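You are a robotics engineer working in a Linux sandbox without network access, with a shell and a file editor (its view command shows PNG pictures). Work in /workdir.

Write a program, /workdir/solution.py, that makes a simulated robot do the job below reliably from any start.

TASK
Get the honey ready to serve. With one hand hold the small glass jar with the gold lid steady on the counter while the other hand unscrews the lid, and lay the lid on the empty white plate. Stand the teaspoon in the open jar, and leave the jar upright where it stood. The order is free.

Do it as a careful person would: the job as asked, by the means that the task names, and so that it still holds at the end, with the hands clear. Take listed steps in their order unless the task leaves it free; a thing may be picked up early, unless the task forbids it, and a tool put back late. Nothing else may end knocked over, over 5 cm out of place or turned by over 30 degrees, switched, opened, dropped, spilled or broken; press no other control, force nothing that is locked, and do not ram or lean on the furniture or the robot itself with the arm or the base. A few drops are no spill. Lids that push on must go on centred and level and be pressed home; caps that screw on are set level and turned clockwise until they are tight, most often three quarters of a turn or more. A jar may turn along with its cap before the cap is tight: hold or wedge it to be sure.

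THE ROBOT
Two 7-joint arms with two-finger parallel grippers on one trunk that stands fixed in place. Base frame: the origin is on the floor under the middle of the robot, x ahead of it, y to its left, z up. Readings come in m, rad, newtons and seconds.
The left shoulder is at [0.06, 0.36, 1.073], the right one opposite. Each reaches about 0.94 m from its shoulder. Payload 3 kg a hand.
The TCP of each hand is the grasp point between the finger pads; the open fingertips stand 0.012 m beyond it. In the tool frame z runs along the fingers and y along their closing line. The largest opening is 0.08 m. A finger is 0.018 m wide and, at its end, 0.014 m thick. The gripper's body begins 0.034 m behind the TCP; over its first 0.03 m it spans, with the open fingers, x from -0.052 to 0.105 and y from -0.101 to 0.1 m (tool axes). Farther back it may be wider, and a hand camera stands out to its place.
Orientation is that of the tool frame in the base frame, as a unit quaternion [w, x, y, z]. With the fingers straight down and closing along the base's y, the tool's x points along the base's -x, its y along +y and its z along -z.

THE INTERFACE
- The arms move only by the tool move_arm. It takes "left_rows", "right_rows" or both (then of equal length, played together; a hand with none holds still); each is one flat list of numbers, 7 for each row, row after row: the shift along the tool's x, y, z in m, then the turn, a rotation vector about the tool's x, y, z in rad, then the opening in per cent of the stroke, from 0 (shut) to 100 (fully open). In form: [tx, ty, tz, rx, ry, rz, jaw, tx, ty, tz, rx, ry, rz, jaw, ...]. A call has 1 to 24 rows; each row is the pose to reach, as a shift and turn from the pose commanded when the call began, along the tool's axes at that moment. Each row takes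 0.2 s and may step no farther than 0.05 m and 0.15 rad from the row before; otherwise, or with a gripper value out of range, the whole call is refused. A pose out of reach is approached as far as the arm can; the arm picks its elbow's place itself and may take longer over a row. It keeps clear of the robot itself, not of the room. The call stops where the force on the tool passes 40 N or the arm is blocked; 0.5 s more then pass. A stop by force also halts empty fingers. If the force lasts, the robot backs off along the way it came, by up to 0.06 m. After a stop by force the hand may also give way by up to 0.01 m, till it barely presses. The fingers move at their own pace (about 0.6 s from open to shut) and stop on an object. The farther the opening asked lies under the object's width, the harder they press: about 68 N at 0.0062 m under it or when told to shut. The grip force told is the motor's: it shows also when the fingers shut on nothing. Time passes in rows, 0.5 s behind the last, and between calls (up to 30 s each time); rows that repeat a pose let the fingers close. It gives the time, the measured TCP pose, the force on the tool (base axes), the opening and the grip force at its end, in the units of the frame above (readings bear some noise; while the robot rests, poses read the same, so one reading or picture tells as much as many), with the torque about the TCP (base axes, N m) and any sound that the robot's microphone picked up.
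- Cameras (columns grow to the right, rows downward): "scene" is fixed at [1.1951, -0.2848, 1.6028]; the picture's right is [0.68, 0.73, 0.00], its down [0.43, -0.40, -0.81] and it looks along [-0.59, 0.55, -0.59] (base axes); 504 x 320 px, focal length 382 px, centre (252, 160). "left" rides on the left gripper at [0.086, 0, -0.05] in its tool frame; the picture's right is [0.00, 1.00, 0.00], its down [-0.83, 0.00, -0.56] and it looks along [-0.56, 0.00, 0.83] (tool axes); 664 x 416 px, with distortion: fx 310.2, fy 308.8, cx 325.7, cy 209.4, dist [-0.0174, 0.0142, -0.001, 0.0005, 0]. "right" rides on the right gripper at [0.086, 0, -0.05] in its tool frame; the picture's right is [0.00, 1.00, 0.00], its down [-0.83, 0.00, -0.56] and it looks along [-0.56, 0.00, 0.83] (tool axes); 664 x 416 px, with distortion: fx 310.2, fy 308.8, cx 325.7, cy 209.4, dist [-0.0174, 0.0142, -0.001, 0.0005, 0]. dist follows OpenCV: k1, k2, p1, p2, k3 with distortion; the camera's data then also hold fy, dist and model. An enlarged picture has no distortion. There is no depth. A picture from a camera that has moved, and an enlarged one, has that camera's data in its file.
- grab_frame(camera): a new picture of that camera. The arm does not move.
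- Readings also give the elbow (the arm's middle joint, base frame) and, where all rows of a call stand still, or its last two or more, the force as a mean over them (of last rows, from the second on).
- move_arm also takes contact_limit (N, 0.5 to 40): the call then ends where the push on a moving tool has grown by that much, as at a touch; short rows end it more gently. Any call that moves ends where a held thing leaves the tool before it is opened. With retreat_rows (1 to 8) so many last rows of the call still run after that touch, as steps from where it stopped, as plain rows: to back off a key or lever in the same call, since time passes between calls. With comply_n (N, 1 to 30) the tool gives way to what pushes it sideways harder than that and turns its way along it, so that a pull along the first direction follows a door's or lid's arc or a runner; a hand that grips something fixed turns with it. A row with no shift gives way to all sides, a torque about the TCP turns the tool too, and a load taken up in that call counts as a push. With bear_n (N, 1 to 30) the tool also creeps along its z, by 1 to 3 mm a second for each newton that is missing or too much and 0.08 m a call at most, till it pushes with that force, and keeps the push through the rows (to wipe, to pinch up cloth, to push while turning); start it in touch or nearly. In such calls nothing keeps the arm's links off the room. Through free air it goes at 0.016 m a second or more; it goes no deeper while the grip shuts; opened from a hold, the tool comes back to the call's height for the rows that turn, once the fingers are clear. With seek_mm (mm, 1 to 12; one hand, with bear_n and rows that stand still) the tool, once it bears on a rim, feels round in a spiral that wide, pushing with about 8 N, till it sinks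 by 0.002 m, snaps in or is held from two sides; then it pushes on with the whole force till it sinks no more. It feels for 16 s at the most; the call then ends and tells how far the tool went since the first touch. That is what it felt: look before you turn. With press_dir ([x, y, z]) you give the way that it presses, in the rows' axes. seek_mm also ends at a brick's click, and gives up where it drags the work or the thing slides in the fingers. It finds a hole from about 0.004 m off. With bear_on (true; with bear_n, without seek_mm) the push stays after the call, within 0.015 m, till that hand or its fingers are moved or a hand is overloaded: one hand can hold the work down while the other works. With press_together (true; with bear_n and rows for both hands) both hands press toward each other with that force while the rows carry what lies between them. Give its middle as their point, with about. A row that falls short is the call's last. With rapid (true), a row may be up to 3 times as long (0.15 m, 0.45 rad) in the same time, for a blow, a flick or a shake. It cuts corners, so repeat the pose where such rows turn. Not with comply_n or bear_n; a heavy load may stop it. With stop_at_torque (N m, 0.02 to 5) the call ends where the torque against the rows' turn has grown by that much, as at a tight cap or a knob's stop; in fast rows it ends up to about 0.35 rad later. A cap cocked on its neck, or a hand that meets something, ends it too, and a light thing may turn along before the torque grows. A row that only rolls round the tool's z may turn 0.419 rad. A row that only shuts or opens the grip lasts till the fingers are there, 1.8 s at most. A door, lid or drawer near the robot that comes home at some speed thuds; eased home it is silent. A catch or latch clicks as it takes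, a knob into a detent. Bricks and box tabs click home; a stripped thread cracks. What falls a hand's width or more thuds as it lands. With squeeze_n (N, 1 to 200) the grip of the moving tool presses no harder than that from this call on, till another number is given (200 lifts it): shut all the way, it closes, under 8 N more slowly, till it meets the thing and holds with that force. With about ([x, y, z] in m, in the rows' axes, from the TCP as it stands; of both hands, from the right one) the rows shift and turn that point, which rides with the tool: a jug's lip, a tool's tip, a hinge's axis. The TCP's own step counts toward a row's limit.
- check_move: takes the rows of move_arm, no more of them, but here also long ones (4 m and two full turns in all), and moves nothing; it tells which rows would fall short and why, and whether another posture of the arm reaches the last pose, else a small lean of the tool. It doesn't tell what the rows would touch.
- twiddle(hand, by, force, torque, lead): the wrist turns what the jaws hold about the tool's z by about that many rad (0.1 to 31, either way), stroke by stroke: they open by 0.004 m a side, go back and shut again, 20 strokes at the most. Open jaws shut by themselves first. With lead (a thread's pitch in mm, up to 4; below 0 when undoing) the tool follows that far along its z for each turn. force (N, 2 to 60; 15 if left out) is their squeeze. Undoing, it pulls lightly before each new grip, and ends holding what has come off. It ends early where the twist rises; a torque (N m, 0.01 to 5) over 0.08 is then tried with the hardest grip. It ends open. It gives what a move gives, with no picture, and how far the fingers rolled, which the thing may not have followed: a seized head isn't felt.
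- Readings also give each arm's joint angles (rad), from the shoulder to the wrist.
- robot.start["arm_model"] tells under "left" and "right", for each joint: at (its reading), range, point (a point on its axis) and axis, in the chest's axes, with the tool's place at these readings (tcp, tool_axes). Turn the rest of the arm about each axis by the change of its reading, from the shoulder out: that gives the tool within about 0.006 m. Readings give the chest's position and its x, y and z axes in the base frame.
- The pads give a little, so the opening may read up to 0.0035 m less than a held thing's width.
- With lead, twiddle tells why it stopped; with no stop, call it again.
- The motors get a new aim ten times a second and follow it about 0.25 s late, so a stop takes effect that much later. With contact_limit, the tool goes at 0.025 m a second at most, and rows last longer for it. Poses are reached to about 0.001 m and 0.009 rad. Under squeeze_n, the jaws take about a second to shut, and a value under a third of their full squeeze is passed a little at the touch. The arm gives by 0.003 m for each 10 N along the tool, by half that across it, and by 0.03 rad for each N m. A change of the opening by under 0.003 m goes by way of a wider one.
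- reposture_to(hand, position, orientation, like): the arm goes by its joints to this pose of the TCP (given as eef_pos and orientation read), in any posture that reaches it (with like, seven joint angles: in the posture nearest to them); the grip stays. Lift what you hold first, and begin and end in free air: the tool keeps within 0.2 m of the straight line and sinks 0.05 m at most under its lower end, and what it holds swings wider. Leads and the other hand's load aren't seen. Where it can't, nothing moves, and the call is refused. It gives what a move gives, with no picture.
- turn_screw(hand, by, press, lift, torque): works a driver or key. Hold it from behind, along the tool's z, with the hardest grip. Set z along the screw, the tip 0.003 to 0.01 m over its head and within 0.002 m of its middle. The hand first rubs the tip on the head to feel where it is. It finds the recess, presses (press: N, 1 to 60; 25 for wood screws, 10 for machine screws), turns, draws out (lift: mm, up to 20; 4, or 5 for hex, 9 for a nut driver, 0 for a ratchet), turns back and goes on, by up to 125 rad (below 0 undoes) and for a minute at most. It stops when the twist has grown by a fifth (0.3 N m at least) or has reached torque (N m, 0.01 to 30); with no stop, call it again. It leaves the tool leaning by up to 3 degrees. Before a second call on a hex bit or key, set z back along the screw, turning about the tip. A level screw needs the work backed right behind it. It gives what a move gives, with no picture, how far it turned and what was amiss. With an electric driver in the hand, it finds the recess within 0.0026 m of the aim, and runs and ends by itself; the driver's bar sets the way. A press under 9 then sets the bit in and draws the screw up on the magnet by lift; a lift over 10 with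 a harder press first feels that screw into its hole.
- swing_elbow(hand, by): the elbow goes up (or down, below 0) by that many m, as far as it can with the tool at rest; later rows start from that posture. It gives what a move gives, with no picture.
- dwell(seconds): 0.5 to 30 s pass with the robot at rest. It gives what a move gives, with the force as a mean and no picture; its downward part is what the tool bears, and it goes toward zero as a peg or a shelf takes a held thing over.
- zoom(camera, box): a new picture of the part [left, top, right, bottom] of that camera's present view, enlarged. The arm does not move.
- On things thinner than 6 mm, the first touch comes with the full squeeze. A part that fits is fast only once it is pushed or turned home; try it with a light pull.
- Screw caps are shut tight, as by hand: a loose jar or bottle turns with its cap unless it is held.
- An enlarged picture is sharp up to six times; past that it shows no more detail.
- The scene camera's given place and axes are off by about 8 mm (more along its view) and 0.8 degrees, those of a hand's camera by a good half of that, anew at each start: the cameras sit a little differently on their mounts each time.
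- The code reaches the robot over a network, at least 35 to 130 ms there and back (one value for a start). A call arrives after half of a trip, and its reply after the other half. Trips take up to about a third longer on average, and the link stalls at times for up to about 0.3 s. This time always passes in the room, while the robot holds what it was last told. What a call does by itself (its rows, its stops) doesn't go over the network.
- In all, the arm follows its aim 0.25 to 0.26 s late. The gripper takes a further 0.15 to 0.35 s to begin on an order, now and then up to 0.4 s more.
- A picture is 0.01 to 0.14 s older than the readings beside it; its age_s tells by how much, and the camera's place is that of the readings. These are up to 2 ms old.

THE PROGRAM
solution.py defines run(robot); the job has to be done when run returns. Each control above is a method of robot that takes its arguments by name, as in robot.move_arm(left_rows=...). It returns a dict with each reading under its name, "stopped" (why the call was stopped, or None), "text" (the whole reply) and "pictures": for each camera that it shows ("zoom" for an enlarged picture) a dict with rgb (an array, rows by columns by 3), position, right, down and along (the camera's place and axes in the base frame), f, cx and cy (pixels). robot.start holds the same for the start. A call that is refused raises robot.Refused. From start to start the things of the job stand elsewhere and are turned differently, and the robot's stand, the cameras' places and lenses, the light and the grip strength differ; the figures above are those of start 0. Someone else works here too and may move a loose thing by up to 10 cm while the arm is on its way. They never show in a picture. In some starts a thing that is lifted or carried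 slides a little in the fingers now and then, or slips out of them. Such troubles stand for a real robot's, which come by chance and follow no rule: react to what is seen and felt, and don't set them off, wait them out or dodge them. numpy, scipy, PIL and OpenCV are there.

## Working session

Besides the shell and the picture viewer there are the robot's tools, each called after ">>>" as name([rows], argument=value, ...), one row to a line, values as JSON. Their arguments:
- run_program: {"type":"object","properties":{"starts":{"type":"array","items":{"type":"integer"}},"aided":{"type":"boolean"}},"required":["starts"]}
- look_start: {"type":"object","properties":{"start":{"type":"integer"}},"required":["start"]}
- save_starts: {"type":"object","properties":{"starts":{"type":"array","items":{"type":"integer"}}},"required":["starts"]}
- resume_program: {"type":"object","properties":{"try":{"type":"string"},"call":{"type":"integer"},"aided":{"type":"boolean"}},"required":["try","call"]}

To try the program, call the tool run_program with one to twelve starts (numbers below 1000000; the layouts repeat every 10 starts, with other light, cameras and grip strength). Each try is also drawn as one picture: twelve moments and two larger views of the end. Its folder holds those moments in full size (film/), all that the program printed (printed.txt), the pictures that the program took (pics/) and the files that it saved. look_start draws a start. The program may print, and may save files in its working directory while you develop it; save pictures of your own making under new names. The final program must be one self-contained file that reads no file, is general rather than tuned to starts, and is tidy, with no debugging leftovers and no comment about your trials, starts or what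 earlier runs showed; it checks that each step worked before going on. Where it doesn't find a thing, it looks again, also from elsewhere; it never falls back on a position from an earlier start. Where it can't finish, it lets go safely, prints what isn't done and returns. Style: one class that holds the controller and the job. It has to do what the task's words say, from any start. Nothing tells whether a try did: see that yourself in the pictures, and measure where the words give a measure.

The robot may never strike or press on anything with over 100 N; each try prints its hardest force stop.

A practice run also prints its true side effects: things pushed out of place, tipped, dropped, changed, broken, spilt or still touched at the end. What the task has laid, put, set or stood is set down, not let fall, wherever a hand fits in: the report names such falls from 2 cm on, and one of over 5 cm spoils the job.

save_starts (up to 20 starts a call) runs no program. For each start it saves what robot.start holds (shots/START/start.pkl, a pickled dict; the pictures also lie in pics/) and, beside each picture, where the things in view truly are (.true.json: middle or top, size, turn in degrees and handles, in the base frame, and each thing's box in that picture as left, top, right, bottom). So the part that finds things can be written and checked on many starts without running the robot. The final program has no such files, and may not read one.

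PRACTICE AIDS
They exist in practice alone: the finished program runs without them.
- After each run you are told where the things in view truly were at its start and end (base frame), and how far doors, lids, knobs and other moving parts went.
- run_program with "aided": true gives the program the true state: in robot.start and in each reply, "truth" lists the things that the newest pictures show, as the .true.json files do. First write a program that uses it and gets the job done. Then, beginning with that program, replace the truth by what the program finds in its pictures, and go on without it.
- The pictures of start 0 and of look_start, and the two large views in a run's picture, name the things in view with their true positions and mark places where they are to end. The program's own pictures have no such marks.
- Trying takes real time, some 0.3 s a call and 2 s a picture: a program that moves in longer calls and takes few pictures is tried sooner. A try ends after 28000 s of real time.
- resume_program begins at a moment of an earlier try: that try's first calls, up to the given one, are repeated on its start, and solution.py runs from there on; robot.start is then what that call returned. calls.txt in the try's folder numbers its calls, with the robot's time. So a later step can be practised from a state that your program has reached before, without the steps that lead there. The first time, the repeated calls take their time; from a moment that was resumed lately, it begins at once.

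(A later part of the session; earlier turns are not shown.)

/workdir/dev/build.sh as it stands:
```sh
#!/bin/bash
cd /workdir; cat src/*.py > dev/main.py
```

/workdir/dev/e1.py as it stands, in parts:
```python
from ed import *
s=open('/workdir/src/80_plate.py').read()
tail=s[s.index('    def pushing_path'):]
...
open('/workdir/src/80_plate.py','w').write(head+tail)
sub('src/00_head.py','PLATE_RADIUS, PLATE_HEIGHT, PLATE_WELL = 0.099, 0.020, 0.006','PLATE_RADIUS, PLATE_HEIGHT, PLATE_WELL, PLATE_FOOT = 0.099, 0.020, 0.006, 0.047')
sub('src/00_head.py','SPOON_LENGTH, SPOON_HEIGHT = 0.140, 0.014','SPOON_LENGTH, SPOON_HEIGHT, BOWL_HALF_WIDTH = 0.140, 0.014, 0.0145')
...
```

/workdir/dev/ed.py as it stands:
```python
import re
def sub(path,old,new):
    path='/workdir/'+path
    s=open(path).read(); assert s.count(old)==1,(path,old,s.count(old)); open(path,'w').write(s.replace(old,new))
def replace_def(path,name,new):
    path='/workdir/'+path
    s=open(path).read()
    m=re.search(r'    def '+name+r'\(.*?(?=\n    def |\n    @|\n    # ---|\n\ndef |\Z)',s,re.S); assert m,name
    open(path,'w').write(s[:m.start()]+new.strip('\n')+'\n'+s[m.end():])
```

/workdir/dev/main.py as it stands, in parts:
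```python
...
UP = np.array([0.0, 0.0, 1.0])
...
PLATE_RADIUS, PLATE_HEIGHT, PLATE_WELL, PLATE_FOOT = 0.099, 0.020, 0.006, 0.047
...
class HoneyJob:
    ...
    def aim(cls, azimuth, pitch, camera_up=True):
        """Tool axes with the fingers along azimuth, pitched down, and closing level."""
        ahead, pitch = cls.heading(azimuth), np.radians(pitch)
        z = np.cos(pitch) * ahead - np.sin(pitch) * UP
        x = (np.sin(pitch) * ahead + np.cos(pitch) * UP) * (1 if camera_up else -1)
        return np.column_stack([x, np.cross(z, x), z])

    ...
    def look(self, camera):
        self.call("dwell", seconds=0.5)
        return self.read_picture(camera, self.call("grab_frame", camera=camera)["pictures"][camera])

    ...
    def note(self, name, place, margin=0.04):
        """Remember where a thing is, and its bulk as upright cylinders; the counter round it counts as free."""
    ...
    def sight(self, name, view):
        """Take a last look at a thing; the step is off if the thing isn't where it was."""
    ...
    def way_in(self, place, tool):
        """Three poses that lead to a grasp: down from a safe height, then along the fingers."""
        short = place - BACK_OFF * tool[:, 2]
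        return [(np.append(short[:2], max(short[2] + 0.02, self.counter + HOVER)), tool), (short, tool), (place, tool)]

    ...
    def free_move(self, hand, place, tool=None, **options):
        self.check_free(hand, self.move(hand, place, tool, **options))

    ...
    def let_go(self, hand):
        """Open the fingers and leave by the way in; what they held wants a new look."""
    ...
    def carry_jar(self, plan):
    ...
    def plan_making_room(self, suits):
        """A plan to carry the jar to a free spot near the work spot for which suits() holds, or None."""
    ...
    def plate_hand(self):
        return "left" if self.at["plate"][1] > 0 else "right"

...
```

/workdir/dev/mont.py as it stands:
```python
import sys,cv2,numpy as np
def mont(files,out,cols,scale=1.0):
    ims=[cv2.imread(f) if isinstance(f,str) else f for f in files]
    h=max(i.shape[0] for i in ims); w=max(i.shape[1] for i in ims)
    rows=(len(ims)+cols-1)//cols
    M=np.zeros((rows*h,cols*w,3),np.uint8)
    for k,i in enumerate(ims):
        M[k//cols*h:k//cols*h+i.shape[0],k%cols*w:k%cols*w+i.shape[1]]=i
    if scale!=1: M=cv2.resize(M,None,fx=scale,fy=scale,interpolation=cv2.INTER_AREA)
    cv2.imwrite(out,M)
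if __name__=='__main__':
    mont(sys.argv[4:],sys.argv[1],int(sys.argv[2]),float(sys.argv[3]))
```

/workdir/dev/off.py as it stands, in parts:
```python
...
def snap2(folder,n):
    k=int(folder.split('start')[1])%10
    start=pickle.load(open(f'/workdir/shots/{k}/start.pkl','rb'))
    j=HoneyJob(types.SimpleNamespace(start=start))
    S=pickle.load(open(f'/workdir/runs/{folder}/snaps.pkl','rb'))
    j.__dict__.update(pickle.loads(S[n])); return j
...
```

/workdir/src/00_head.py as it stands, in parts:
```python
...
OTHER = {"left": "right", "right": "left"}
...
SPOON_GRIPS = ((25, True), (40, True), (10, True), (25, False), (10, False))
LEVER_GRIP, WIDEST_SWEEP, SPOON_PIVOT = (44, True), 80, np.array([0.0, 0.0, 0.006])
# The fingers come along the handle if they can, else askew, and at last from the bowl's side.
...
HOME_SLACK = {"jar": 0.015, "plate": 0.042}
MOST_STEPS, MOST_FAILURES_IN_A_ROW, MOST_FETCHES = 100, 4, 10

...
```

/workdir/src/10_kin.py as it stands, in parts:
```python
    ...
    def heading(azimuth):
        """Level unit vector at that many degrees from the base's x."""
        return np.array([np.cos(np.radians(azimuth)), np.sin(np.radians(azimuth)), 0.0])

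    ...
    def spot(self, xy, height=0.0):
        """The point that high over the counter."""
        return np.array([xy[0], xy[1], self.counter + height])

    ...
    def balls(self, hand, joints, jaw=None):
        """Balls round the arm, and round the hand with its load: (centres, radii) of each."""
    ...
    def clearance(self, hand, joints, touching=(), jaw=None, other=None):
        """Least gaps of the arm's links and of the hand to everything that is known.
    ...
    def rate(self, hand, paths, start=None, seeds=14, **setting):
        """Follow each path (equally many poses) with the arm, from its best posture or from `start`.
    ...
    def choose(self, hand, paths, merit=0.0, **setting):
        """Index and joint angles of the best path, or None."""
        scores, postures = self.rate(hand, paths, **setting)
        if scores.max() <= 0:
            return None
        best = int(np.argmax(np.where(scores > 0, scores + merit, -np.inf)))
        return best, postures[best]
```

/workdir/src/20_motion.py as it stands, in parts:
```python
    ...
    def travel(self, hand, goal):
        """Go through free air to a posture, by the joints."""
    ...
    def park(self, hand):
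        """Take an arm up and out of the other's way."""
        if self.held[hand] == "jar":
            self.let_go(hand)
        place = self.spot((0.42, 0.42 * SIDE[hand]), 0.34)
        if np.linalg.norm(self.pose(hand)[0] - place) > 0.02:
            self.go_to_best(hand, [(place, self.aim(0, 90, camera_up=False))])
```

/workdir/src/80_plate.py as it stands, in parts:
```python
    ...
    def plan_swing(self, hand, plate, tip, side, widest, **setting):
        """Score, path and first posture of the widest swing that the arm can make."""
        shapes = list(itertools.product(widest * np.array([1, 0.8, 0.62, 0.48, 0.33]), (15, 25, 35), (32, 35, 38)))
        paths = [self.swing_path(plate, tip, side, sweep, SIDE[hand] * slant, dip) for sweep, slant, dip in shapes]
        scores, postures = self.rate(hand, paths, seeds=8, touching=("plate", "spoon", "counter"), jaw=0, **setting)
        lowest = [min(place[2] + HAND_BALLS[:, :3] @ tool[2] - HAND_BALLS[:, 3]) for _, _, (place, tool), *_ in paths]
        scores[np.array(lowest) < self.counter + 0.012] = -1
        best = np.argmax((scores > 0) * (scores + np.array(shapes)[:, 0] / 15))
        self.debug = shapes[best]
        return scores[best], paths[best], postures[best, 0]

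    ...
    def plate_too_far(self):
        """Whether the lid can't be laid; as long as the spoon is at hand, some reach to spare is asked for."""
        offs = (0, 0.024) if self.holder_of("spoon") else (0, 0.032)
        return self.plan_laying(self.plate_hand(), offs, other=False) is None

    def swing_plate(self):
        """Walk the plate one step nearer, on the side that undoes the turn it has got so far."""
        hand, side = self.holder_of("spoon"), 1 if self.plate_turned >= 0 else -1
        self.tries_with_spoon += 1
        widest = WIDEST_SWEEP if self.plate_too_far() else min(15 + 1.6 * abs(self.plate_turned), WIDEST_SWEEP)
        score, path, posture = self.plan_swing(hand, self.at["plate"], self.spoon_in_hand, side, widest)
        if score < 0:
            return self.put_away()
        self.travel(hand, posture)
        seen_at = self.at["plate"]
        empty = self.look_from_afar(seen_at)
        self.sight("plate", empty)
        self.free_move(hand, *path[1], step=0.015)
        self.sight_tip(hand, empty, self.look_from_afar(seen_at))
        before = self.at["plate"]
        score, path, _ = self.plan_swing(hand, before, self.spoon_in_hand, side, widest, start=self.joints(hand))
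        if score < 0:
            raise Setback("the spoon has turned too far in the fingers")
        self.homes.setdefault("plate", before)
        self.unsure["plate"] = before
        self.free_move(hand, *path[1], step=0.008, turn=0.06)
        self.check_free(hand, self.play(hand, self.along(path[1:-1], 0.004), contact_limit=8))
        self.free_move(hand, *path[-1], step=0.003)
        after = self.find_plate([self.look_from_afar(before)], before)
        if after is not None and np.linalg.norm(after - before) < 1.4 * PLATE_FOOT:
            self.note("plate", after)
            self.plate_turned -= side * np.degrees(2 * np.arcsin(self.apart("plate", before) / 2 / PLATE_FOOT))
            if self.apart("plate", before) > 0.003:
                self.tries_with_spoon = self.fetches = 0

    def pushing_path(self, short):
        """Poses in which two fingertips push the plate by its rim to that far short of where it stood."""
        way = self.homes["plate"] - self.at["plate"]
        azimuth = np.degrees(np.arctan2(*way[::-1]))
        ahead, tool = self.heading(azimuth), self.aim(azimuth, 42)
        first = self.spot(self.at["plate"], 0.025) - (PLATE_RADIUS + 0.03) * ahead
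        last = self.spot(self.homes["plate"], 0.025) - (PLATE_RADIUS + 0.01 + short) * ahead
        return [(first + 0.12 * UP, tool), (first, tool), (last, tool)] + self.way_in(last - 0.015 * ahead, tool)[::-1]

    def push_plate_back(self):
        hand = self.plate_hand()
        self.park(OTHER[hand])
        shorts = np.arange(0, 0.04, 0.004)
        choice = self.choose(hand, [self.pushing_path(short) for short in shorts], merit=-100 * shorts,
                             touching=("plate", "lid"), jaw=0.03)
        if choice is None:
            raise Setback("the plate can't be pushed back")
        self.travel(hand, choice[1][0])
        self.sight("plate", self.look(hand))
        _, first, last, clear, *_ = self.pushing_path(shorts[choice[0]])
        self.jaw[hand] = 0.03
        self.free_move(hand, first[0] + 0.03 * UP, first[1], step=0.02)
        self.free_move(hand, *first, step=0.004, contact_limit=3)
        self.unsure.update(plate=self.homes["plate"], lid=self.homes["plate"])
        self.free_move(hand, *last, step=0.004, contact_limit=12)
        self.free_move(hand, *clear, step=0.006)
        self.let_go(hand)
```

View /workdir/runs/055_start72/film.png

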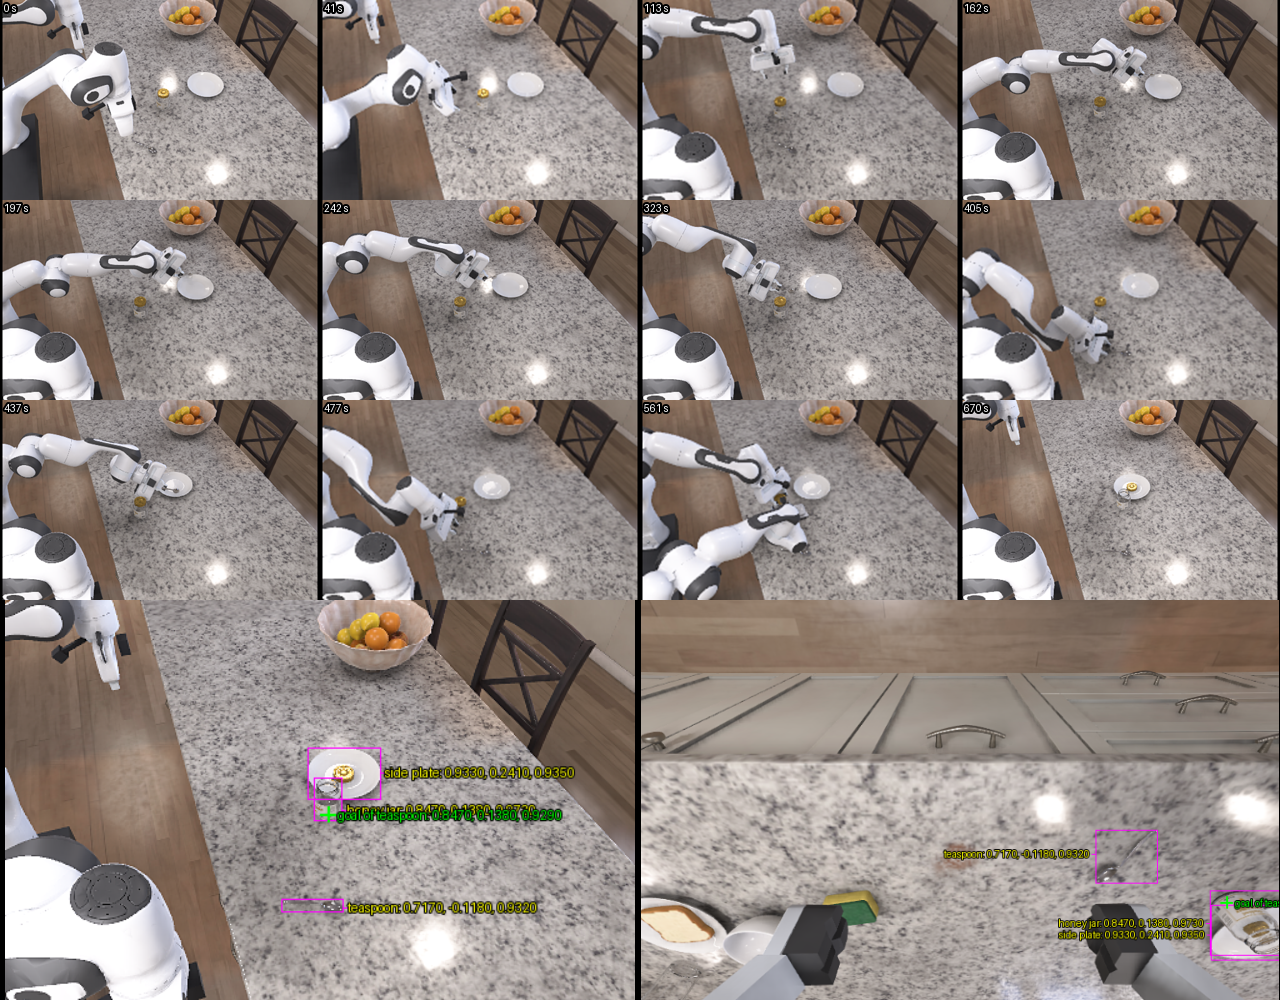

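```bash
cd /workdir/dev; cat ../runs/055_start72/printed.txt; cat > t61.py <<'EOF'
from off import *
j=snap2('055_start72',358)
j.state['right_joint angles']=j.choose('right',[[(j.spot((0.42,-0.42),0.34),j.aim(0,90,False))]],other=False)[1][0]
def ppath(j,short,pitch,slant,h=0.025):
    way = j.homes["plate"] - j.at["plate"]
    azimuth = np.degrees(np.arctan2(*way[::-1]))
    ahead, tool = j.heading(azimuth), j.aim(azimuth+slant, pitch)
    first = j.spot(j.at["plate"], h) - (PLATE_RADIUS + 0.03) * ahead
    last = j.spot(j.homes["plate"], h) - (PLATE_RADIUS + 0.01 + short) * ahead
    return [(first + 0.12 * UP, tool)]+[(first+(last-first)*k,tool) for k in (0,0.4,0.7,0.9,1)] + j.way_in(last - 0.015 * ahead, tool)[::-1]
for nojar in (0,1):
  if nojar: del j.things['jar']
  for pitch in (30,36,42,48,54,60):
    shorts=np.arange(0,0.05,0.004)
    sc,po=j.rate('left',[ppath(j,s,pitch,0) for s in shorts],touching=("plate","lid"),jaw=0.03)
    print(nojar,pitch,sc.round(2))
    if sc.max()>0:
        n=np.flatnonzero(sc>0)[0]; q=po[n,5]; print('   ',q.round(2),np.round(j.clearance('left',q[None],touching=('plate','lid'),jaw=0.03),3).ravel(), (j.balls('left',q[None])[0][0][0,:,2]-j.balls('left',q[None])[0][1]-j.counter).round(3))
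print(j.chains['left']['low'],j.chains['left']['high'])
EOF
python t61.py; grep -n "==\|SETBACK" ../runs/055_start62/log.txt | cut -c1-170 | grep -v "locate\|recover" | head -60
```

```text
Setback: the spoon has turned too far in the fingers
Setback: the plate can't be pushed back
Setback: the plate can't be pushed back
Setback: the plate can't be pushed back
Setback: the plate can't be pushed back
Setback: the plate can't be pushed back
Not done: standing the spoon in the jar; leaving the plate where it stood; a last look at it all.
calls 384 cpu 81 TRUE lid-plate 0.001 h 0.013 tilt 0 | spoon-jar 0.287 h 0.007 | jar tilt 0
0 30 [-1. -1. -1. -1. -1. -1. -1. -1. -1. -1. -1. -1. -1.]
0 36 [-1. -1. -1. -1. -1. -1. -1. -1. -1. -1. -1. -1. -1.]
0 42 [-1.   -1.   -1.   -1.   -1.   -1.   -1.   -1.   -1.   -1.    1.91  2.04  2.05]
    [-0.2   1.32  0.75  0.78 -0.92  0.41 -2.95] [0.017 0.014] [0.088 0.068 0.147 0.13  0.104 0.093 0.068 0.034 0.039 0.048 0.145 0.113 0.076]
0 48 [-1. -1. -1. -1. -1. -1. -1. -1. -1. -1. -1. -1. -1.]
0 54 [-1.   -1.   -1.   -1.   -1.   -1.   -1.   -1.   -1.   -1.   -1.   -1.    1.87]
    [-0.13  1.36  0.8   0.59 -0.84  0.74 -3.08] [0.016 0.014] [0.085 0.058 0.143 0.136 0.122 0.124 0.11  0.084 0.084 0.089 0.18  0.141 0.096]
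0 60 [-1. -1. -1. -1. -1. -1. -1. -1. -1. -1. -1. -1. -1.]
1 30 [-1. -1. -1. -1. -1. -1. -1. -1. -1. -1. -1. -1. -1.]
1 36 [-1.   -1.   -1.   -1.   -1.   -1.    2.06  2.15  2.15  2.15  2.15  2.15  2.15]
    [ 0.08  1.34  0.18  0.62 -0.    0.26 -3.36] [0.024 0.011] [0.076 0.072 0.094 0.12  0.098 0.099 0.076 0.037 0.026 0.024 0.125 0.097 0.064]
1 42 [-1.   -1.   -1.   -1.   -1.   -1.   -1.    1.98  2.3   2.52  2.59  2.59  2.59]
    [ 0.12  1.32  0.06  0.59  0.12  0.41 -3.37] [0.046 0.014] [0.079 0.085 0.092 0.132 0.112 0.116 0.095 0.059 0.049 0.046 0.145 0.113 0.076]
1 48 [-1.   -1.   -1.   -1.   -1.   -1.   -1.   -1.   -1.    2.03  2.36  2.58  2.61]
    [ 0.08  1.28  0.15  0.6  -0.04  0.53 -3.29] [0.067 0.014] [0.085 0.092 0.109 0.146 0.127 0.129 0.109 0.075 0.068 0.068 0.164 0.128 0.087]
1 54 [-1.   -1.   -1.   -1.   -1.   -1.   -1.   -1.   -1.   -1.   -1.   -1.    2.17]
    [ 0.07  1.23  0.17  0.65 -0.09  0.64 -3.26] [0.076 0.014] [0.094 0.109 0.128 0.165 0.145 0.146 0.126 0.093 0.087 0.088 0.18  0.141 0.096]
1 60 [-1. -1. -1. -1. -1. -1. -1. -1. -1. -1. -1. -1. -1.]
[-2.8623 -1.7279 -2.8623  0.1047 -2.8623 -0.576  -3.6477] [2.8623 1.7279 2.8623 3.0369 2.8623 3.1241 2.0769]
5:[0 0s] == survey [] 
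6:[9 4s] == tour [] 
23:[38 42s] == fetch_spoon [] 
24:[38 42s] == carry_jar [] 
27:[40 76s] == take_jar ['left', np.int64(-60)] 
53:[59 111s] == fetch_spoon [] 
54:[59 111s] == pick_spoon ['left', (44, True, 0)] 
66:[70 136s] SETBACK pick_spoon the spoon has slipped out of the left hand
67:[70 136s] SETBACK fetch_spoon the spoon has slipped out of the left hand
79:[80 154s] == fetch_spoon [] 
80:[80 154s] == pick_spoon ['left', (44, True, 0)] 
94:[93 185s] SETBACK pick_spoon the spoon has slipped out of the left hand
95:[93 185s] SETBACK fetch_spoon the spoon has slipped out of the left hand
107:[103 201s] == fetch_spoon [] 
108:[103 201s] == pick_spoon ['left', (44, True, 0)] 
123:[116 234s] SETBACK pick_spoon the spoon has slipped out of the left hand
124:[116 234s] SETBACK fetch_spoon the spoon has slipped out of the left hand
137:[127 253s] == fetch_spoon [] 
138:[127 253s] == pick_spoon ['left', (44, True, 0)] 
153:[140 286s] == swing_plate [] 
157:[141 289s] SETBACK swing_plate the spoon has slipped out of the left hand
170:[151 304s] == fetch_spoon [] 
171:[151 304s] == pick_spoon ['left', (44, True, 30)] 
194:[169 347s] == fetch_spoon [] 
195:[169 347s] == pick_spoon ['left', (44, True, 0)] 
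206:[179 372s] == swing_plate [] 
210:[180 376s] SETBACK swing_plate the spoon has slipped out of the left hand
217:[185 383s] == fetch_spoon [] 
218:[185 383s] == carry_jar [] 
219:[185 383s] == take_jar ['left', np.int64(-60)] 
249:[208 441s] == fetch_spoon [] 
250:[208 441s] == pick_spoon ['left', (44, True, 30)] 
271:[226 482s] == fetch_spoon [] 
272:[226 482s] == pick_spoon ['left', (44, True, 0)] 
284:[236 506s] == swing_plate [] 
288:[237 509s] SETBACK swing_plate the spoon has slipped out of the left hand
297:[244 520s] == fetch_spoon [] 
298:[244 520s] SETBACK fetch_spoon the spoon has been fetched again and again to no avail
300:[244 520s] == fetch_spoon [] 
301:[244 520s] SETBACK fetch_spoon the spoon has been fetched again and again to no avail
303:[244 520s] == fetch_spoon [] 
304:[244 520s] SETBACK fetch_spoon the spoon has been fetched again and again to no avail
306:[244 520s] == fetch_spoon [] 
307:[244 520s] SETBACK fetch_spoon the spoon has been fetched again and again to no avail
309:[244 520s] == wind_up [] 
311:[244 520s] == return_jar [] 
312:[244 520s] == carry_jar [] 
313:[244 520s] == take_jar ['left', np.int64(-75)] 
```

```bash
cd /workdir; cp -r src old/src_055; cd dev; cat > e60.py <<'EOF'
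from ed import *
replace_def('src/80_plate.py','pushing_path','''
    def pushing_path(self, short, pitch):
        """Poses in which two fingertips push the plate by its rim to that far short of where it stood."""
        way = self.homes["plate"] - self.at["plate"]
        azimuth = np.degrees(np.arctan2(*way[::-1]))
        ahead, tool = self.heading(azimuth), self.aim(azimuth, pitch)
        first = self.spot(self.at["plate"], 0.025) - (PLATE_RADIUS + 0.03) * ahead
        last = self.spot(self.homes["plate"], 0.025) - (PLATE_RADIUS + 0.01 + short) * ahead
        return ([(first + 0.12 * UP, tool)] + [(first + part * (last - first), tool) for part in (0, 0.5, 0.8, 1)]
                + self.way_in(last - 0.015 * ahead, tool)[::-1])

    def plan_pushing(self):
        """Shortfall and pitch of the push that takes the plate nearest to where it stood, and a posture; or None."""
        shapes = np.array(list(itertools.product(np.arange(0, HOME_SLACK["plate"] - 0.005, 0.004), (39, 42, 46))))
        choice = self.choose(self.plate_hand(), [self.pushing_path(*shape) for shape in shapes],
                             merit=-100 * shapes[:, 0], touching=("plate", "lid"), jaw=0.03, other=False)
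        return choice and (shapes[choice[0]], choice[1][0])
''')
replace_def('src/80_plate.py','push_plate_back','''
    def push_plate_back(self):
        hand, plan = self.plate_hand(), self.plan_pushing()
        if plan is None:
            return self.carry_jar(self.plan_making_room(self.plan_pushing))
        shape, posture = plan
        self.park(OTHER[hand])
        self.travel(hand, posture)
        self.sight("plate", self.look(hand))
        _, first, _, _, last, clear, *_ = self.pushing_path(*shape)
        self.jaw[hand] = 0.03
        self.free_move(hand, first[0] + 0.03 * UP, first[1], step=0.02)
        self.free_move(hand, *first, step=0.004, contact_limit=3)
        self.unsure.update(plate=self.homes["plate"], lid=self.homes["plate"])
        self.free_move(hand, *last, step=0.004, contact_limit=12)
        self.free_move(hand, *clear, step=0.006)
        self.let_go(hand)
''')
sub('src/80_plate.py','''itertools.product(widest * np.array([1, 0.8, 0.62, 0.48, 0.33]), (15, 25, 35), (32, 35, 38)))''','''itertools.product(widest * np.array([1, 0.8, 0.62, 0.45]), (15, 25, 35), (32, 35, 38, 42)))''')
sub('src/80_plate.py','''widest = WIDEST_SWEEP if self.plate_too_far() else min(15 + 1.6 * abs(self.plate_turned), WIDEST_SWEEP)''','''widest = min(1.4 * abs(self.plate_turned) + (32 if self.plate_too_far() else 8), WIDEST_SWEEP)''')
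sub('src/00_head.py','LEVER_GRIP, WIDEST_SWEEP, SPOON_PIVOT = (44, True), 80,','LEVER_GRIP, WIDEST_SWEEP, SPOON_PIVOT = (44, True), 60,')
sub('src/00_head.py','MOST_FETCHES = 100, 4, 10','MOST_FETCHES = 200, 4, 25')
EOF
python e60.py; sh build.sh; cat > t62.py <<'EOF'
from off import *
for f,n in (('055_start72',358),('055_start82',408),('055_start92',329)):
    j=snap2(f,n); print(f,j.at)
    j.state['right_joint angles']=j.choose('right',[[(j.spot((0.42,-0.42),0.34),j.aim(0,90,False))]],other=False)[1][0]
    t=time.time(); p=j.plan_pushing(); print(p,time.time()-t)
    t=time.time(); r=j.plan_making_room(j.plan_pushing); print(r and (r[0],r[1],r[3][-1]),time.time()-t)
    if r: j.note('jar',r[3][-1]); print(j.plan_pushing())
for f,n in (('055_start72',165),('055_start72',219),('055_start82',249),('055_start82',70)):
    j=snap2(f,n); print(f,j.at['plate'],np.degrees(np.arctan2(*j.spoon_in_hand[::2])))
    for side in (-1,1):
        for w in (32,60):
            print('  ',side,w,j.plan_swing('left',j.at['plate'],j.spoon_in_hand,side,w,other=False)[0].round(2),np.round(j.debug))
EOF
python t62.py
```

```text
055_start72 {'jar': array([0.7218, 0.1209]), 'plate': array([0.932, 0.24 ]), 'spoon': array([  0.7119,  -0.1159, 332.    ]), 'lid': array([0.9323, 0.24  ])}
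None 0.11852240562438965
('left', np.int64(-75), array([0.68, 0.08])) 0.362429141998291
(array([ 0.028, 39.   ]), array([-0.2294,  0.423 ,  0.3891,  1.9186,  0.0923, -0.0531, -3.4316]))
055_start82 {'jar': array([0.7289, 0.1221]), 'plate': array([0.948, 0.236]), 'spoon': array([  0.7236,  -0.1162, 331.    ]), 'lid': array([0.9286, 0.2386])}
None 0.09912824630737305
('left', np.int64(-75), array([0.69, 0.08])) 0.3600461483001709
(array([ 0.028, 39.   ]), array([-0.2044,  0.4672,  0.3482,  1.8501, -0.0942, -0.0312, -3.249 ]))
055_start92 {'jar': array([0.7181, 0.1215]), 'plate': array([0.968, 0.246]), 'spoon': array([  0.714 ,  -0.1198, 330.    ]), 'lid': array([0.9466, 0.2486])}
(array([ 0.032, 39.   ]), array([-0.6249,  0.6869,  0.7801,  1.6923, -0.7061,  0.11  , -2.9826])) 0.1040349006652832
('left', np.int64(-75), array([0.68, 0.08])) 0.3222224712371826
(array([ 0.032, 39.   ]), array([-0.5917,  0.6637,  0.7416,  1.7048, -0.6081,  0.092 , -3.0518]))
055_start72 [0.992 0.222] 51.052207429212665
   -1 32 2.42 [32. 15. 42.]
   -1 60 2.36 [60. 15. 42.]
   1 32 2.5 [32. 15. 42.]
   1 60 2.5 [60. 15. 42.]
055_start72 [0.98  0.234] 51.90982747688014
   -1 32 2.43 [32. 15. 42.]
   -1 60 2.41 [60. 15. 42.]
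   1 32 2.46 [32. 35. 42.]
   1 60 2.5 [60. 15. 42.]
055_start82 [1.014 0.208] 50.98010563752651
   -1 32 2.44 [32. 15. 42.]
   -1 60 2.18 [60. 15. 42.]
   1 32 2.49 [32. 15. 42.]
   1 60 2.47 [60. 35. 42.]
055_start82 [1.112 0.196] 40.53016269395028
   -1 32 1.86 [32. 15. 42.]
   -1 60 1.64 [37. 15. 42.]
   1 32 2.25 [32. 25. 32.]
   1 60 2.01 [37. 25. 32.]
```

>>> run_program(starts=[62,72,82,112], aided=true)

```text
start 62: the program ran to its end; ended at 862 s after 519 calls; force stops 0; side effects: none; picture: runs/056_start62/film.png
truly, at the start (base frame, m): honey jar middle [0.844, 0.137, 0.973], turned -74.0 degrees; side plate middle [1.112, 0.196, 0.935], turned 111.0 degrees; teaspoon middle [0.677, -0.071, 0.932], turned -54.0 degrees; honey jar top [0.844, 0.137, 0.929], turned -74.0 degrees; lid middle [0.844, 0.137, 1.017], turned -74.0 degrees
truly, at the end (base frame, m): honey jar middle [0.845, 0.14, 0.973], turned -74.0 degrees; side plate middle [1.085, 0.199, 0.935], turned 98.0 degrees; teaspoon middle [0.842, 0.125, 0.996], turned 74.0 degrees; honey jar top [0.845, 0.14, 0.929], turned -74.0 degrees
truly, parts that move: middle unit second drawer slides from 0 (shut) to 480 (open) mm: 0 at the start, 0 to 0 on the way, 0 at the end; middle unit top drawer slides from 0 (shut) to 480 (open) mm: 0 at the start, 0 to 0 on the way, 0 at the end
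Setback: the left hand has met something: stopped in row 4 (left hand): the force on the tool changed by as much as was asked; the commanded pose now lies on the row's line, as far along as the tool got
Setback: the spoon has slipped out of the left hand
Setback: the spoon has slipped out of the left hand
Setback: the spoon has slipped out of the left hand
Setback: the right hand has met something: stopped in row 2 (right hand): the force on the tool changed by as much as was asked; the commanded pose now lies on the row's line, as far along as the tool got
The honey is ready to serve.
calls 519 cpu 56 TRUE lid-plate 0.022 h 0.013 tilt 0 | spoon-jar 0.015 h 0.071 | jar tilt 0

start 72: the program ran to its end; ended at 795 s after 500 calls; force stops 0; side effects: none; picture: runs/056_start72/film.png
truly, at the start (base frame, m): honey jar middle [0.844, 0.137, 0.973], turned -74.0 degrees; side plate middle [1.112, 0.196, 0.935], turned 111.0 degrees; teaspoon middle [0.677, -0.071, 0.932], turned -54.0 degrees; honey jar top [0.844, 0.137, 0.929], turned -74.0 degrees
truly, at the end (base frame, m): honey jar middle [0.845, 0.136, 0.973], turned -74.0 degrees; side plate middle [1.087, 0.196, 0.935], turned 101.0 degrees; teaspoon middle [0.841, 0.123, 0.996], turned 76.0 degrees; honey jar top [0.845, 0.136, 0.929], turned -74.0 degrees
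truly, parts that move: middle unit top drawer slides from 0 (shut) to 480 (open) mm: 0 at the start, 0 to 0 on the way, 0 at the end
Setback: the spoon has turned too far in the fingers
The honey is ready to serve.
calls 500 cpu 54 TRUE lid-plate 0.021 h 0.013 tilt 0 | spoon-jar 0.014 h 0.071 | jar tilt 0

start 82: the program ran to its end; ended at 362 s after 210 calls; force stops 0; side effects: none; picture: runs/056_start82/film.png
truly, at the start (base frame, m): honey jar middle [0.844, 0.137, 0.973], turned -74.0 degrees; side plate middle [1.112, 0.196, 0.935], turned 111.0 degrees; teaspoon middle [0.677, -0.071, 0.932], turned -54.0 degrees; honey jar top [0.844, 0.137, 0.929], turned -74.0 degrees; lid middle [0.844, 0.137, 1.017], turned -74.0 degrees
truly, at the end (base frame, m): honey jar middle [0.844, 0.138, 0.973], turned -74.0 degrees; side plate middle [1.071, 0.197, 0.935], turned 113.0 degrees; teaspoon middle [0.949, 0.097, 0.932], turned 88.0 degrees; honey jar top [0.844, 0.138, 0.929], turned -74.0 degrees
truly, parts that move: middle unit top drawer slides from 0 (shut) to 480 (open) mm: 0 at the start, 0 to 0 on the way, 0 at the end
Setback: the spoon has slipped out of the left hand
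Setback: the spoon has slipped out of the left hand
Setback: the spoon is out of reach
Setback: the spoon is out of reach
Setback: the spoon is out of reach
Setback: the spoon is out of reach
Not done: unscrewing the lid; laying the lid on the plate; standing the spoon in the jar; leaving the plate where it stood; a last look at it all.
calls 210 cpu 50 TRUE lid-plate 0.235 h 0.092 tilt 0 | spoon-jar 0.113 h 0.007 | jar tilt 0

start 112: the program ran to its end; ended at 1632 s after 902 calls; force stops 0; side effects: side plate was pushed out of place; honey jar is still touched; teaspoon was dropped, not set down; picture: runs/056_start112/film.png
truly, at the start (base frame, m): honey jar middle [0.844, 0.137, 0.973], turned -74.0 degrees; side plate middle [1.112, 0.196, 0.935], turned 111.0 degrees; teaspoon middle [0.677, -0.071, 0.932], turned -54.0 degrees; honey jar top [0.844, 0.137, 0.929], turned -74.0 degrees; lid middle [0.844, 0.137, 1.017], turned -74.0 degrees
truly, at the end (base frame, m): honey jar middle [0.725, 0.121, 0.973], turned -76.0 degrees; side plate middle [0.98, 0.202, 0.935], turned 90.0 degrees; teaspoon middle [0.866, 0.162, 0.931], turned 156.0 degrees; honey jar top [0.725, 0.121, 0.929], turned -76.0 degrees; lid middle [0.725, 0.121, 1.017], turned -76.0 degrees
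truly, parts that move: middle unit top drawer slides from 0 (shut) to 480 (open) mm: 0 at the start, 0 to 0 on the way, 0 at the end
Setback: the left hand has met something: stopped in row 13 (left hand): the force on the tool changed by as much as was asked; the commanded pose now lies on the row's line, as far along as the tool got
Setback: the spoon has slipped out of the left hand
Setback: the spoon has turned too far in the fingers
Setback: the spoon has slipped out of the left hand
Setback: the spoon has slipped out of the left hand
Setback: the spoon has turned too far in the fingers
Setback: the spoon has turned too far in the fingers
Setback: the spoon has turned too far in the fingers
Setback: the spoon has turned too far in the fingers
Setback: the spoon has turned too far in the fingers
Setback: the spoon has slipped out of the left hand
Setback: the spoon has turned too far in the fingers
Setback: the spoon has slipped out of the left hand
Setback: the spoon has turned too far in the fingers
Setback: the spoon has turned too far in the fingers
Setback: the spoon has turned too far in the fingers
Setback: the spoon has slipped out of the left hand
Setback: the spoon has turned too far in the fingers
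Setback: the spoon has slipped out of the left hand
Setback: the spoon has slipped out of the left hand
Setback: the spoon has turned too far in the fingers
Setback: the spoon has turned too far in the fingers
Setback: the spoon has slipped out of the left hand
Setback: the spoon has slipped out of the left hand
FAIL 901 TimeoutError('dev time limit')
calls 901 cpu 110 TRUE lid-plate 0.268 h 0.092 tilt 0 | spoon-jar 0.147 h 0.006 | jar tilt 0
```

```bash
cd /workdir; grep -n "==\|SETBACK\|plan_swing\|TRUTH side\|held_tip\|TRUTH teasp" runs/056_start82/log.txt | cut -c1-170 | grep -v "recover" | head -100
```

```text
2:[0 0s]    TRUTH side plate [1.112 0.196 0.935] 111.0 0
3:[0 0s]    TRUTH teaspoon [ 0.677 -0.071  0.932] -54.0 0
5:[0 0s] == survey [] 
6:[9 4s] == tour [] 
23:[38 39s] == fetch_spoon [] 
24:[38 39s] == carry_jar [] 
27:[40 64s] == take_jar ['left', np.int64(-60)] 
47:[55 94s] == locate [] ['jar']
51:[59 99s] == fetch_spoon [] 
52:[59 99s] == pick_spoon ['left', (44, True, 0)] 
60:[67 116s]    TRUTH teaspoon [ 0.677 -0.071  0.932] -54.0 4
64:[70 121s]    TRUTH teaspoon [ 0.676 -0.07   0.992] -54.0 4
65:[70 121s] == swing_plate [] 
66:[70 121s]     plan_swing 2.1 [32. 25. 32.] turned 0
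68:[71 123s]    TRUTH teaspoon [ 0.729 -0.002  1.082] -84.0 49
70:[72 126s]    TRUTH teaspoon [0.774 0.104 1.162] -91.0 90
72:[73 127s]    TRUTH teaspoon [0.81  0.17  1.161] -61.0 104
74:[74 129s]    TRUTH teaspoon [0.856 0.205 1.076] 23.0 95
76:[75 132s]    TRUTH teaspoon [0.893 0.241 1.007] 20.0 73
79:[79 135s]    TRUTH teaspoon [0.991 0.226 0.993] 20.0 73
80:[82 136s]     held_tip expected (40.5, 0.1142) found (42.4, 0.114) true centre (34.8, 0.0454) y -0.0002 score 0.61
81:[82 136s]     plan_swing 2.4 [32. 25. 32.] turned 0
83:[83 137s]    TRUTH teaspoon [0.993 0.225 0.993] 18.0 74
85:[84 141s]    TRUTH side plate [1.095 0.183 0.935] 84.0 0
86:[84 141s]    TRUTH teaspoon [1.012 0.237 0.974] 17.0 73
88:[85 143s]    TRUTH teaspoon [1.007 0.238 0.996] 18.0 75
90:[88 144s] == swing_plate [] 
91:[88 144s]     plan_swing 1.76 [48. 15. 42.] turned -28
93:[89 146s]    TRUTH teaspoon [0.937 0.177 1.03 ] 11.0 85
95:[90 147s]    TRUTH teaspoon [0.894 0.169 1.033] 10.0 89
97:[91 148s]    TRUTH teaspoon [0.867 0.161 1.02 ] 7.0 94
100:[95 152s]    TRUTH teaspoon [0.966 0.144 1.005] 7.0 94
101:[98 153s]     held_tip expected (42.4, 0.114) found (47.1, 0.1137) true centre (32.6, 0.04) y -0.0001 score 0.63
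102:[98 153s]     plan_swing 2.06 [48. 15. 42.] turned -28
104:[99 154s]    TRUTH teaspoon [0.965 0.142 1.006] 1.0 97
106:[100 159s]    TRUTH side plate [1.073 0.2   0.936] 118.0 1
107:[100 159s]    TRUTH teaspoon [0.99  0.117 0.987] 3.0 96
109:[101 161s]    TRUTH teaspoon [0.989 0.116 1.009] 3.0 97
111:[104 162s] == swing_plate [] 
112:[104 162s]     plan_swing 2.81 [39. 35. 38.] turned 5
114:[105 164s]    TRUTH teaspoon [0.948 0.159 1.058] 12.0 89
116:[106 166s]    TRUTH teaspoon [0.883 0.209 1.052] 19.0 80
118:[107 167s]    TRUTH teaspoon [0.861 0.235 1.015] 23.0 76
121:[111 170s]    TRUTH teaspoon [0.958 0.22  0.999] 23.0 76
122:[114 172s]     held_tip expected (47.1, 0.1137) found (46.8, 0.1137) true centre (33.3, 0.0396) y 0.0005 score 0.63
123:[114 172s]     plan_swing 2.87 [39. 35. 38.] turned 5
125:[115 173s]    TRUTH teaspoon [0.96  0.22  0.999] 23.0 76
127:[116 176s]    TRUTH side plate [1.072 0.198 0.935] 115.0 0
128:[116 176s]    TRUTH teaspoon [0.984 0.236 0.979] 21.0 77
130:[117 179s]    TRUTH teaspoon [0.983 0.235 1.005] 22.0 77
132:[120 180s] == swing_plate [] 
133:[120 180s]     plan_swing 2.85 [34. 35. 42.] turned 2
135:[121 182s]    TRUTH teaspoon [0.86  0.233 1.019] 21.0 78
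138:[125 186s]    TRUTH teaspoon [0.959 0.216 1.004] 21.0 78
139:[128 187s]     held_tip expected (46.8, 0.1137) found (46.6, 0.1137) true centre (33.2, 0.04) y 0.0015 score 0.71
140:[128 187s]     plan_swing 2.87 [34. 35. 42.] turned 2
143:[130 192s]    TRUTH teaspoon [0.98  0.231 0.981] 18.0 80
145:[131 194s]    TRUTH teaspoon [0.978 0.232 1.006] 18.0 81
147:[134 195s] == put_away [] 
149:[135 198s]    TRUTH teaspoon [0.899 0.058 1.032] 1.0 43
151:[136 200s]    TRUTH teaspoon [ 0.712 -0.102  0.94 ] -53.0 29
152:[136 200s] SETBACK put_away the spoon has slipped out of the left hand
155:[137 202s]    TRUTH teaspoon [ 0.712 -0.1    0.932] -53.0 18
157:[138 204s] == locate [] ['spoon']
163:[144 215s] == fetch_spoon [] 
164:[144 215s] == pick_spoon ['left', (44, True, 0)] 
174:[154 239s]    TRUTH teaspoon [ 0.712 -0.1    0.932] -52.0 16
178:[157 243s]    TRUTH teaspoon [ 0.712 -0.099  0.993] -52.0 16
179:[157 243s] == swing_plate [] 
180:[157 243s]     plan_swing 2.27 [33. 15. 42.] turned -1
182:[158 245s]    TRUTH teaspoon [ 0.722 -0.076  1.052] -83.0 52
184:[159 248s]    TRUTH teaspoon [ 0.736 -0.033  1.111] -102.0 88
186:[160 250s]    TRUTH teaspoon [0.784 0.064 1.111] -70.0 109
188:[161 253s]    TRUTH teaspoon [0.836 0.16  1.152] 14.0 43
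189:[161 253s] SETBACK swing_plate the spoon has slipped out of the left hand
192:[162 255s]    TRUTH teaspoon [0.949 0.097 0.932] 88.0 5
194:[163 257s]    TRUTH teaspoon [0.949 0.097 0.932] 88.0 0
195:[163 257s] == locate [] ['spoon']
199:[167 262s] == fetch_spoon [] 
200:[167 262s] SETBACK fetch_spoon the spoon is out of reach
202:[167 262s] == fetch_spoon [] 
203:[167 262s] SETBACK fetch_spoon the spoon is out of reach
205:[167 262s] == fetch_spoon [] 
206:[167 262s] SETBACK fetch_spoon the spoon is out of reach
208:[167 262s] == fetch_spoon [] 
209:[167 262s] SETBACK fetch_spoon the spoon is out of reach
211:[167 262s] == wind_up [] 
213:[167 262s] == push_plate_back [] 
214:[167 262s] == carry_jar [] 
215:[167 262s] == take_jar ['left', np.int64(30)] 
236:[183 310s] == locate [] ['jar']
239:[186 313s] == return_jar [] 
240:[186 313s] == carry_jar [] 
241:[186 313s] == take_jar ['left', np.int64(-75)] 
264:[204 350s] == locate [] ['jar']
```

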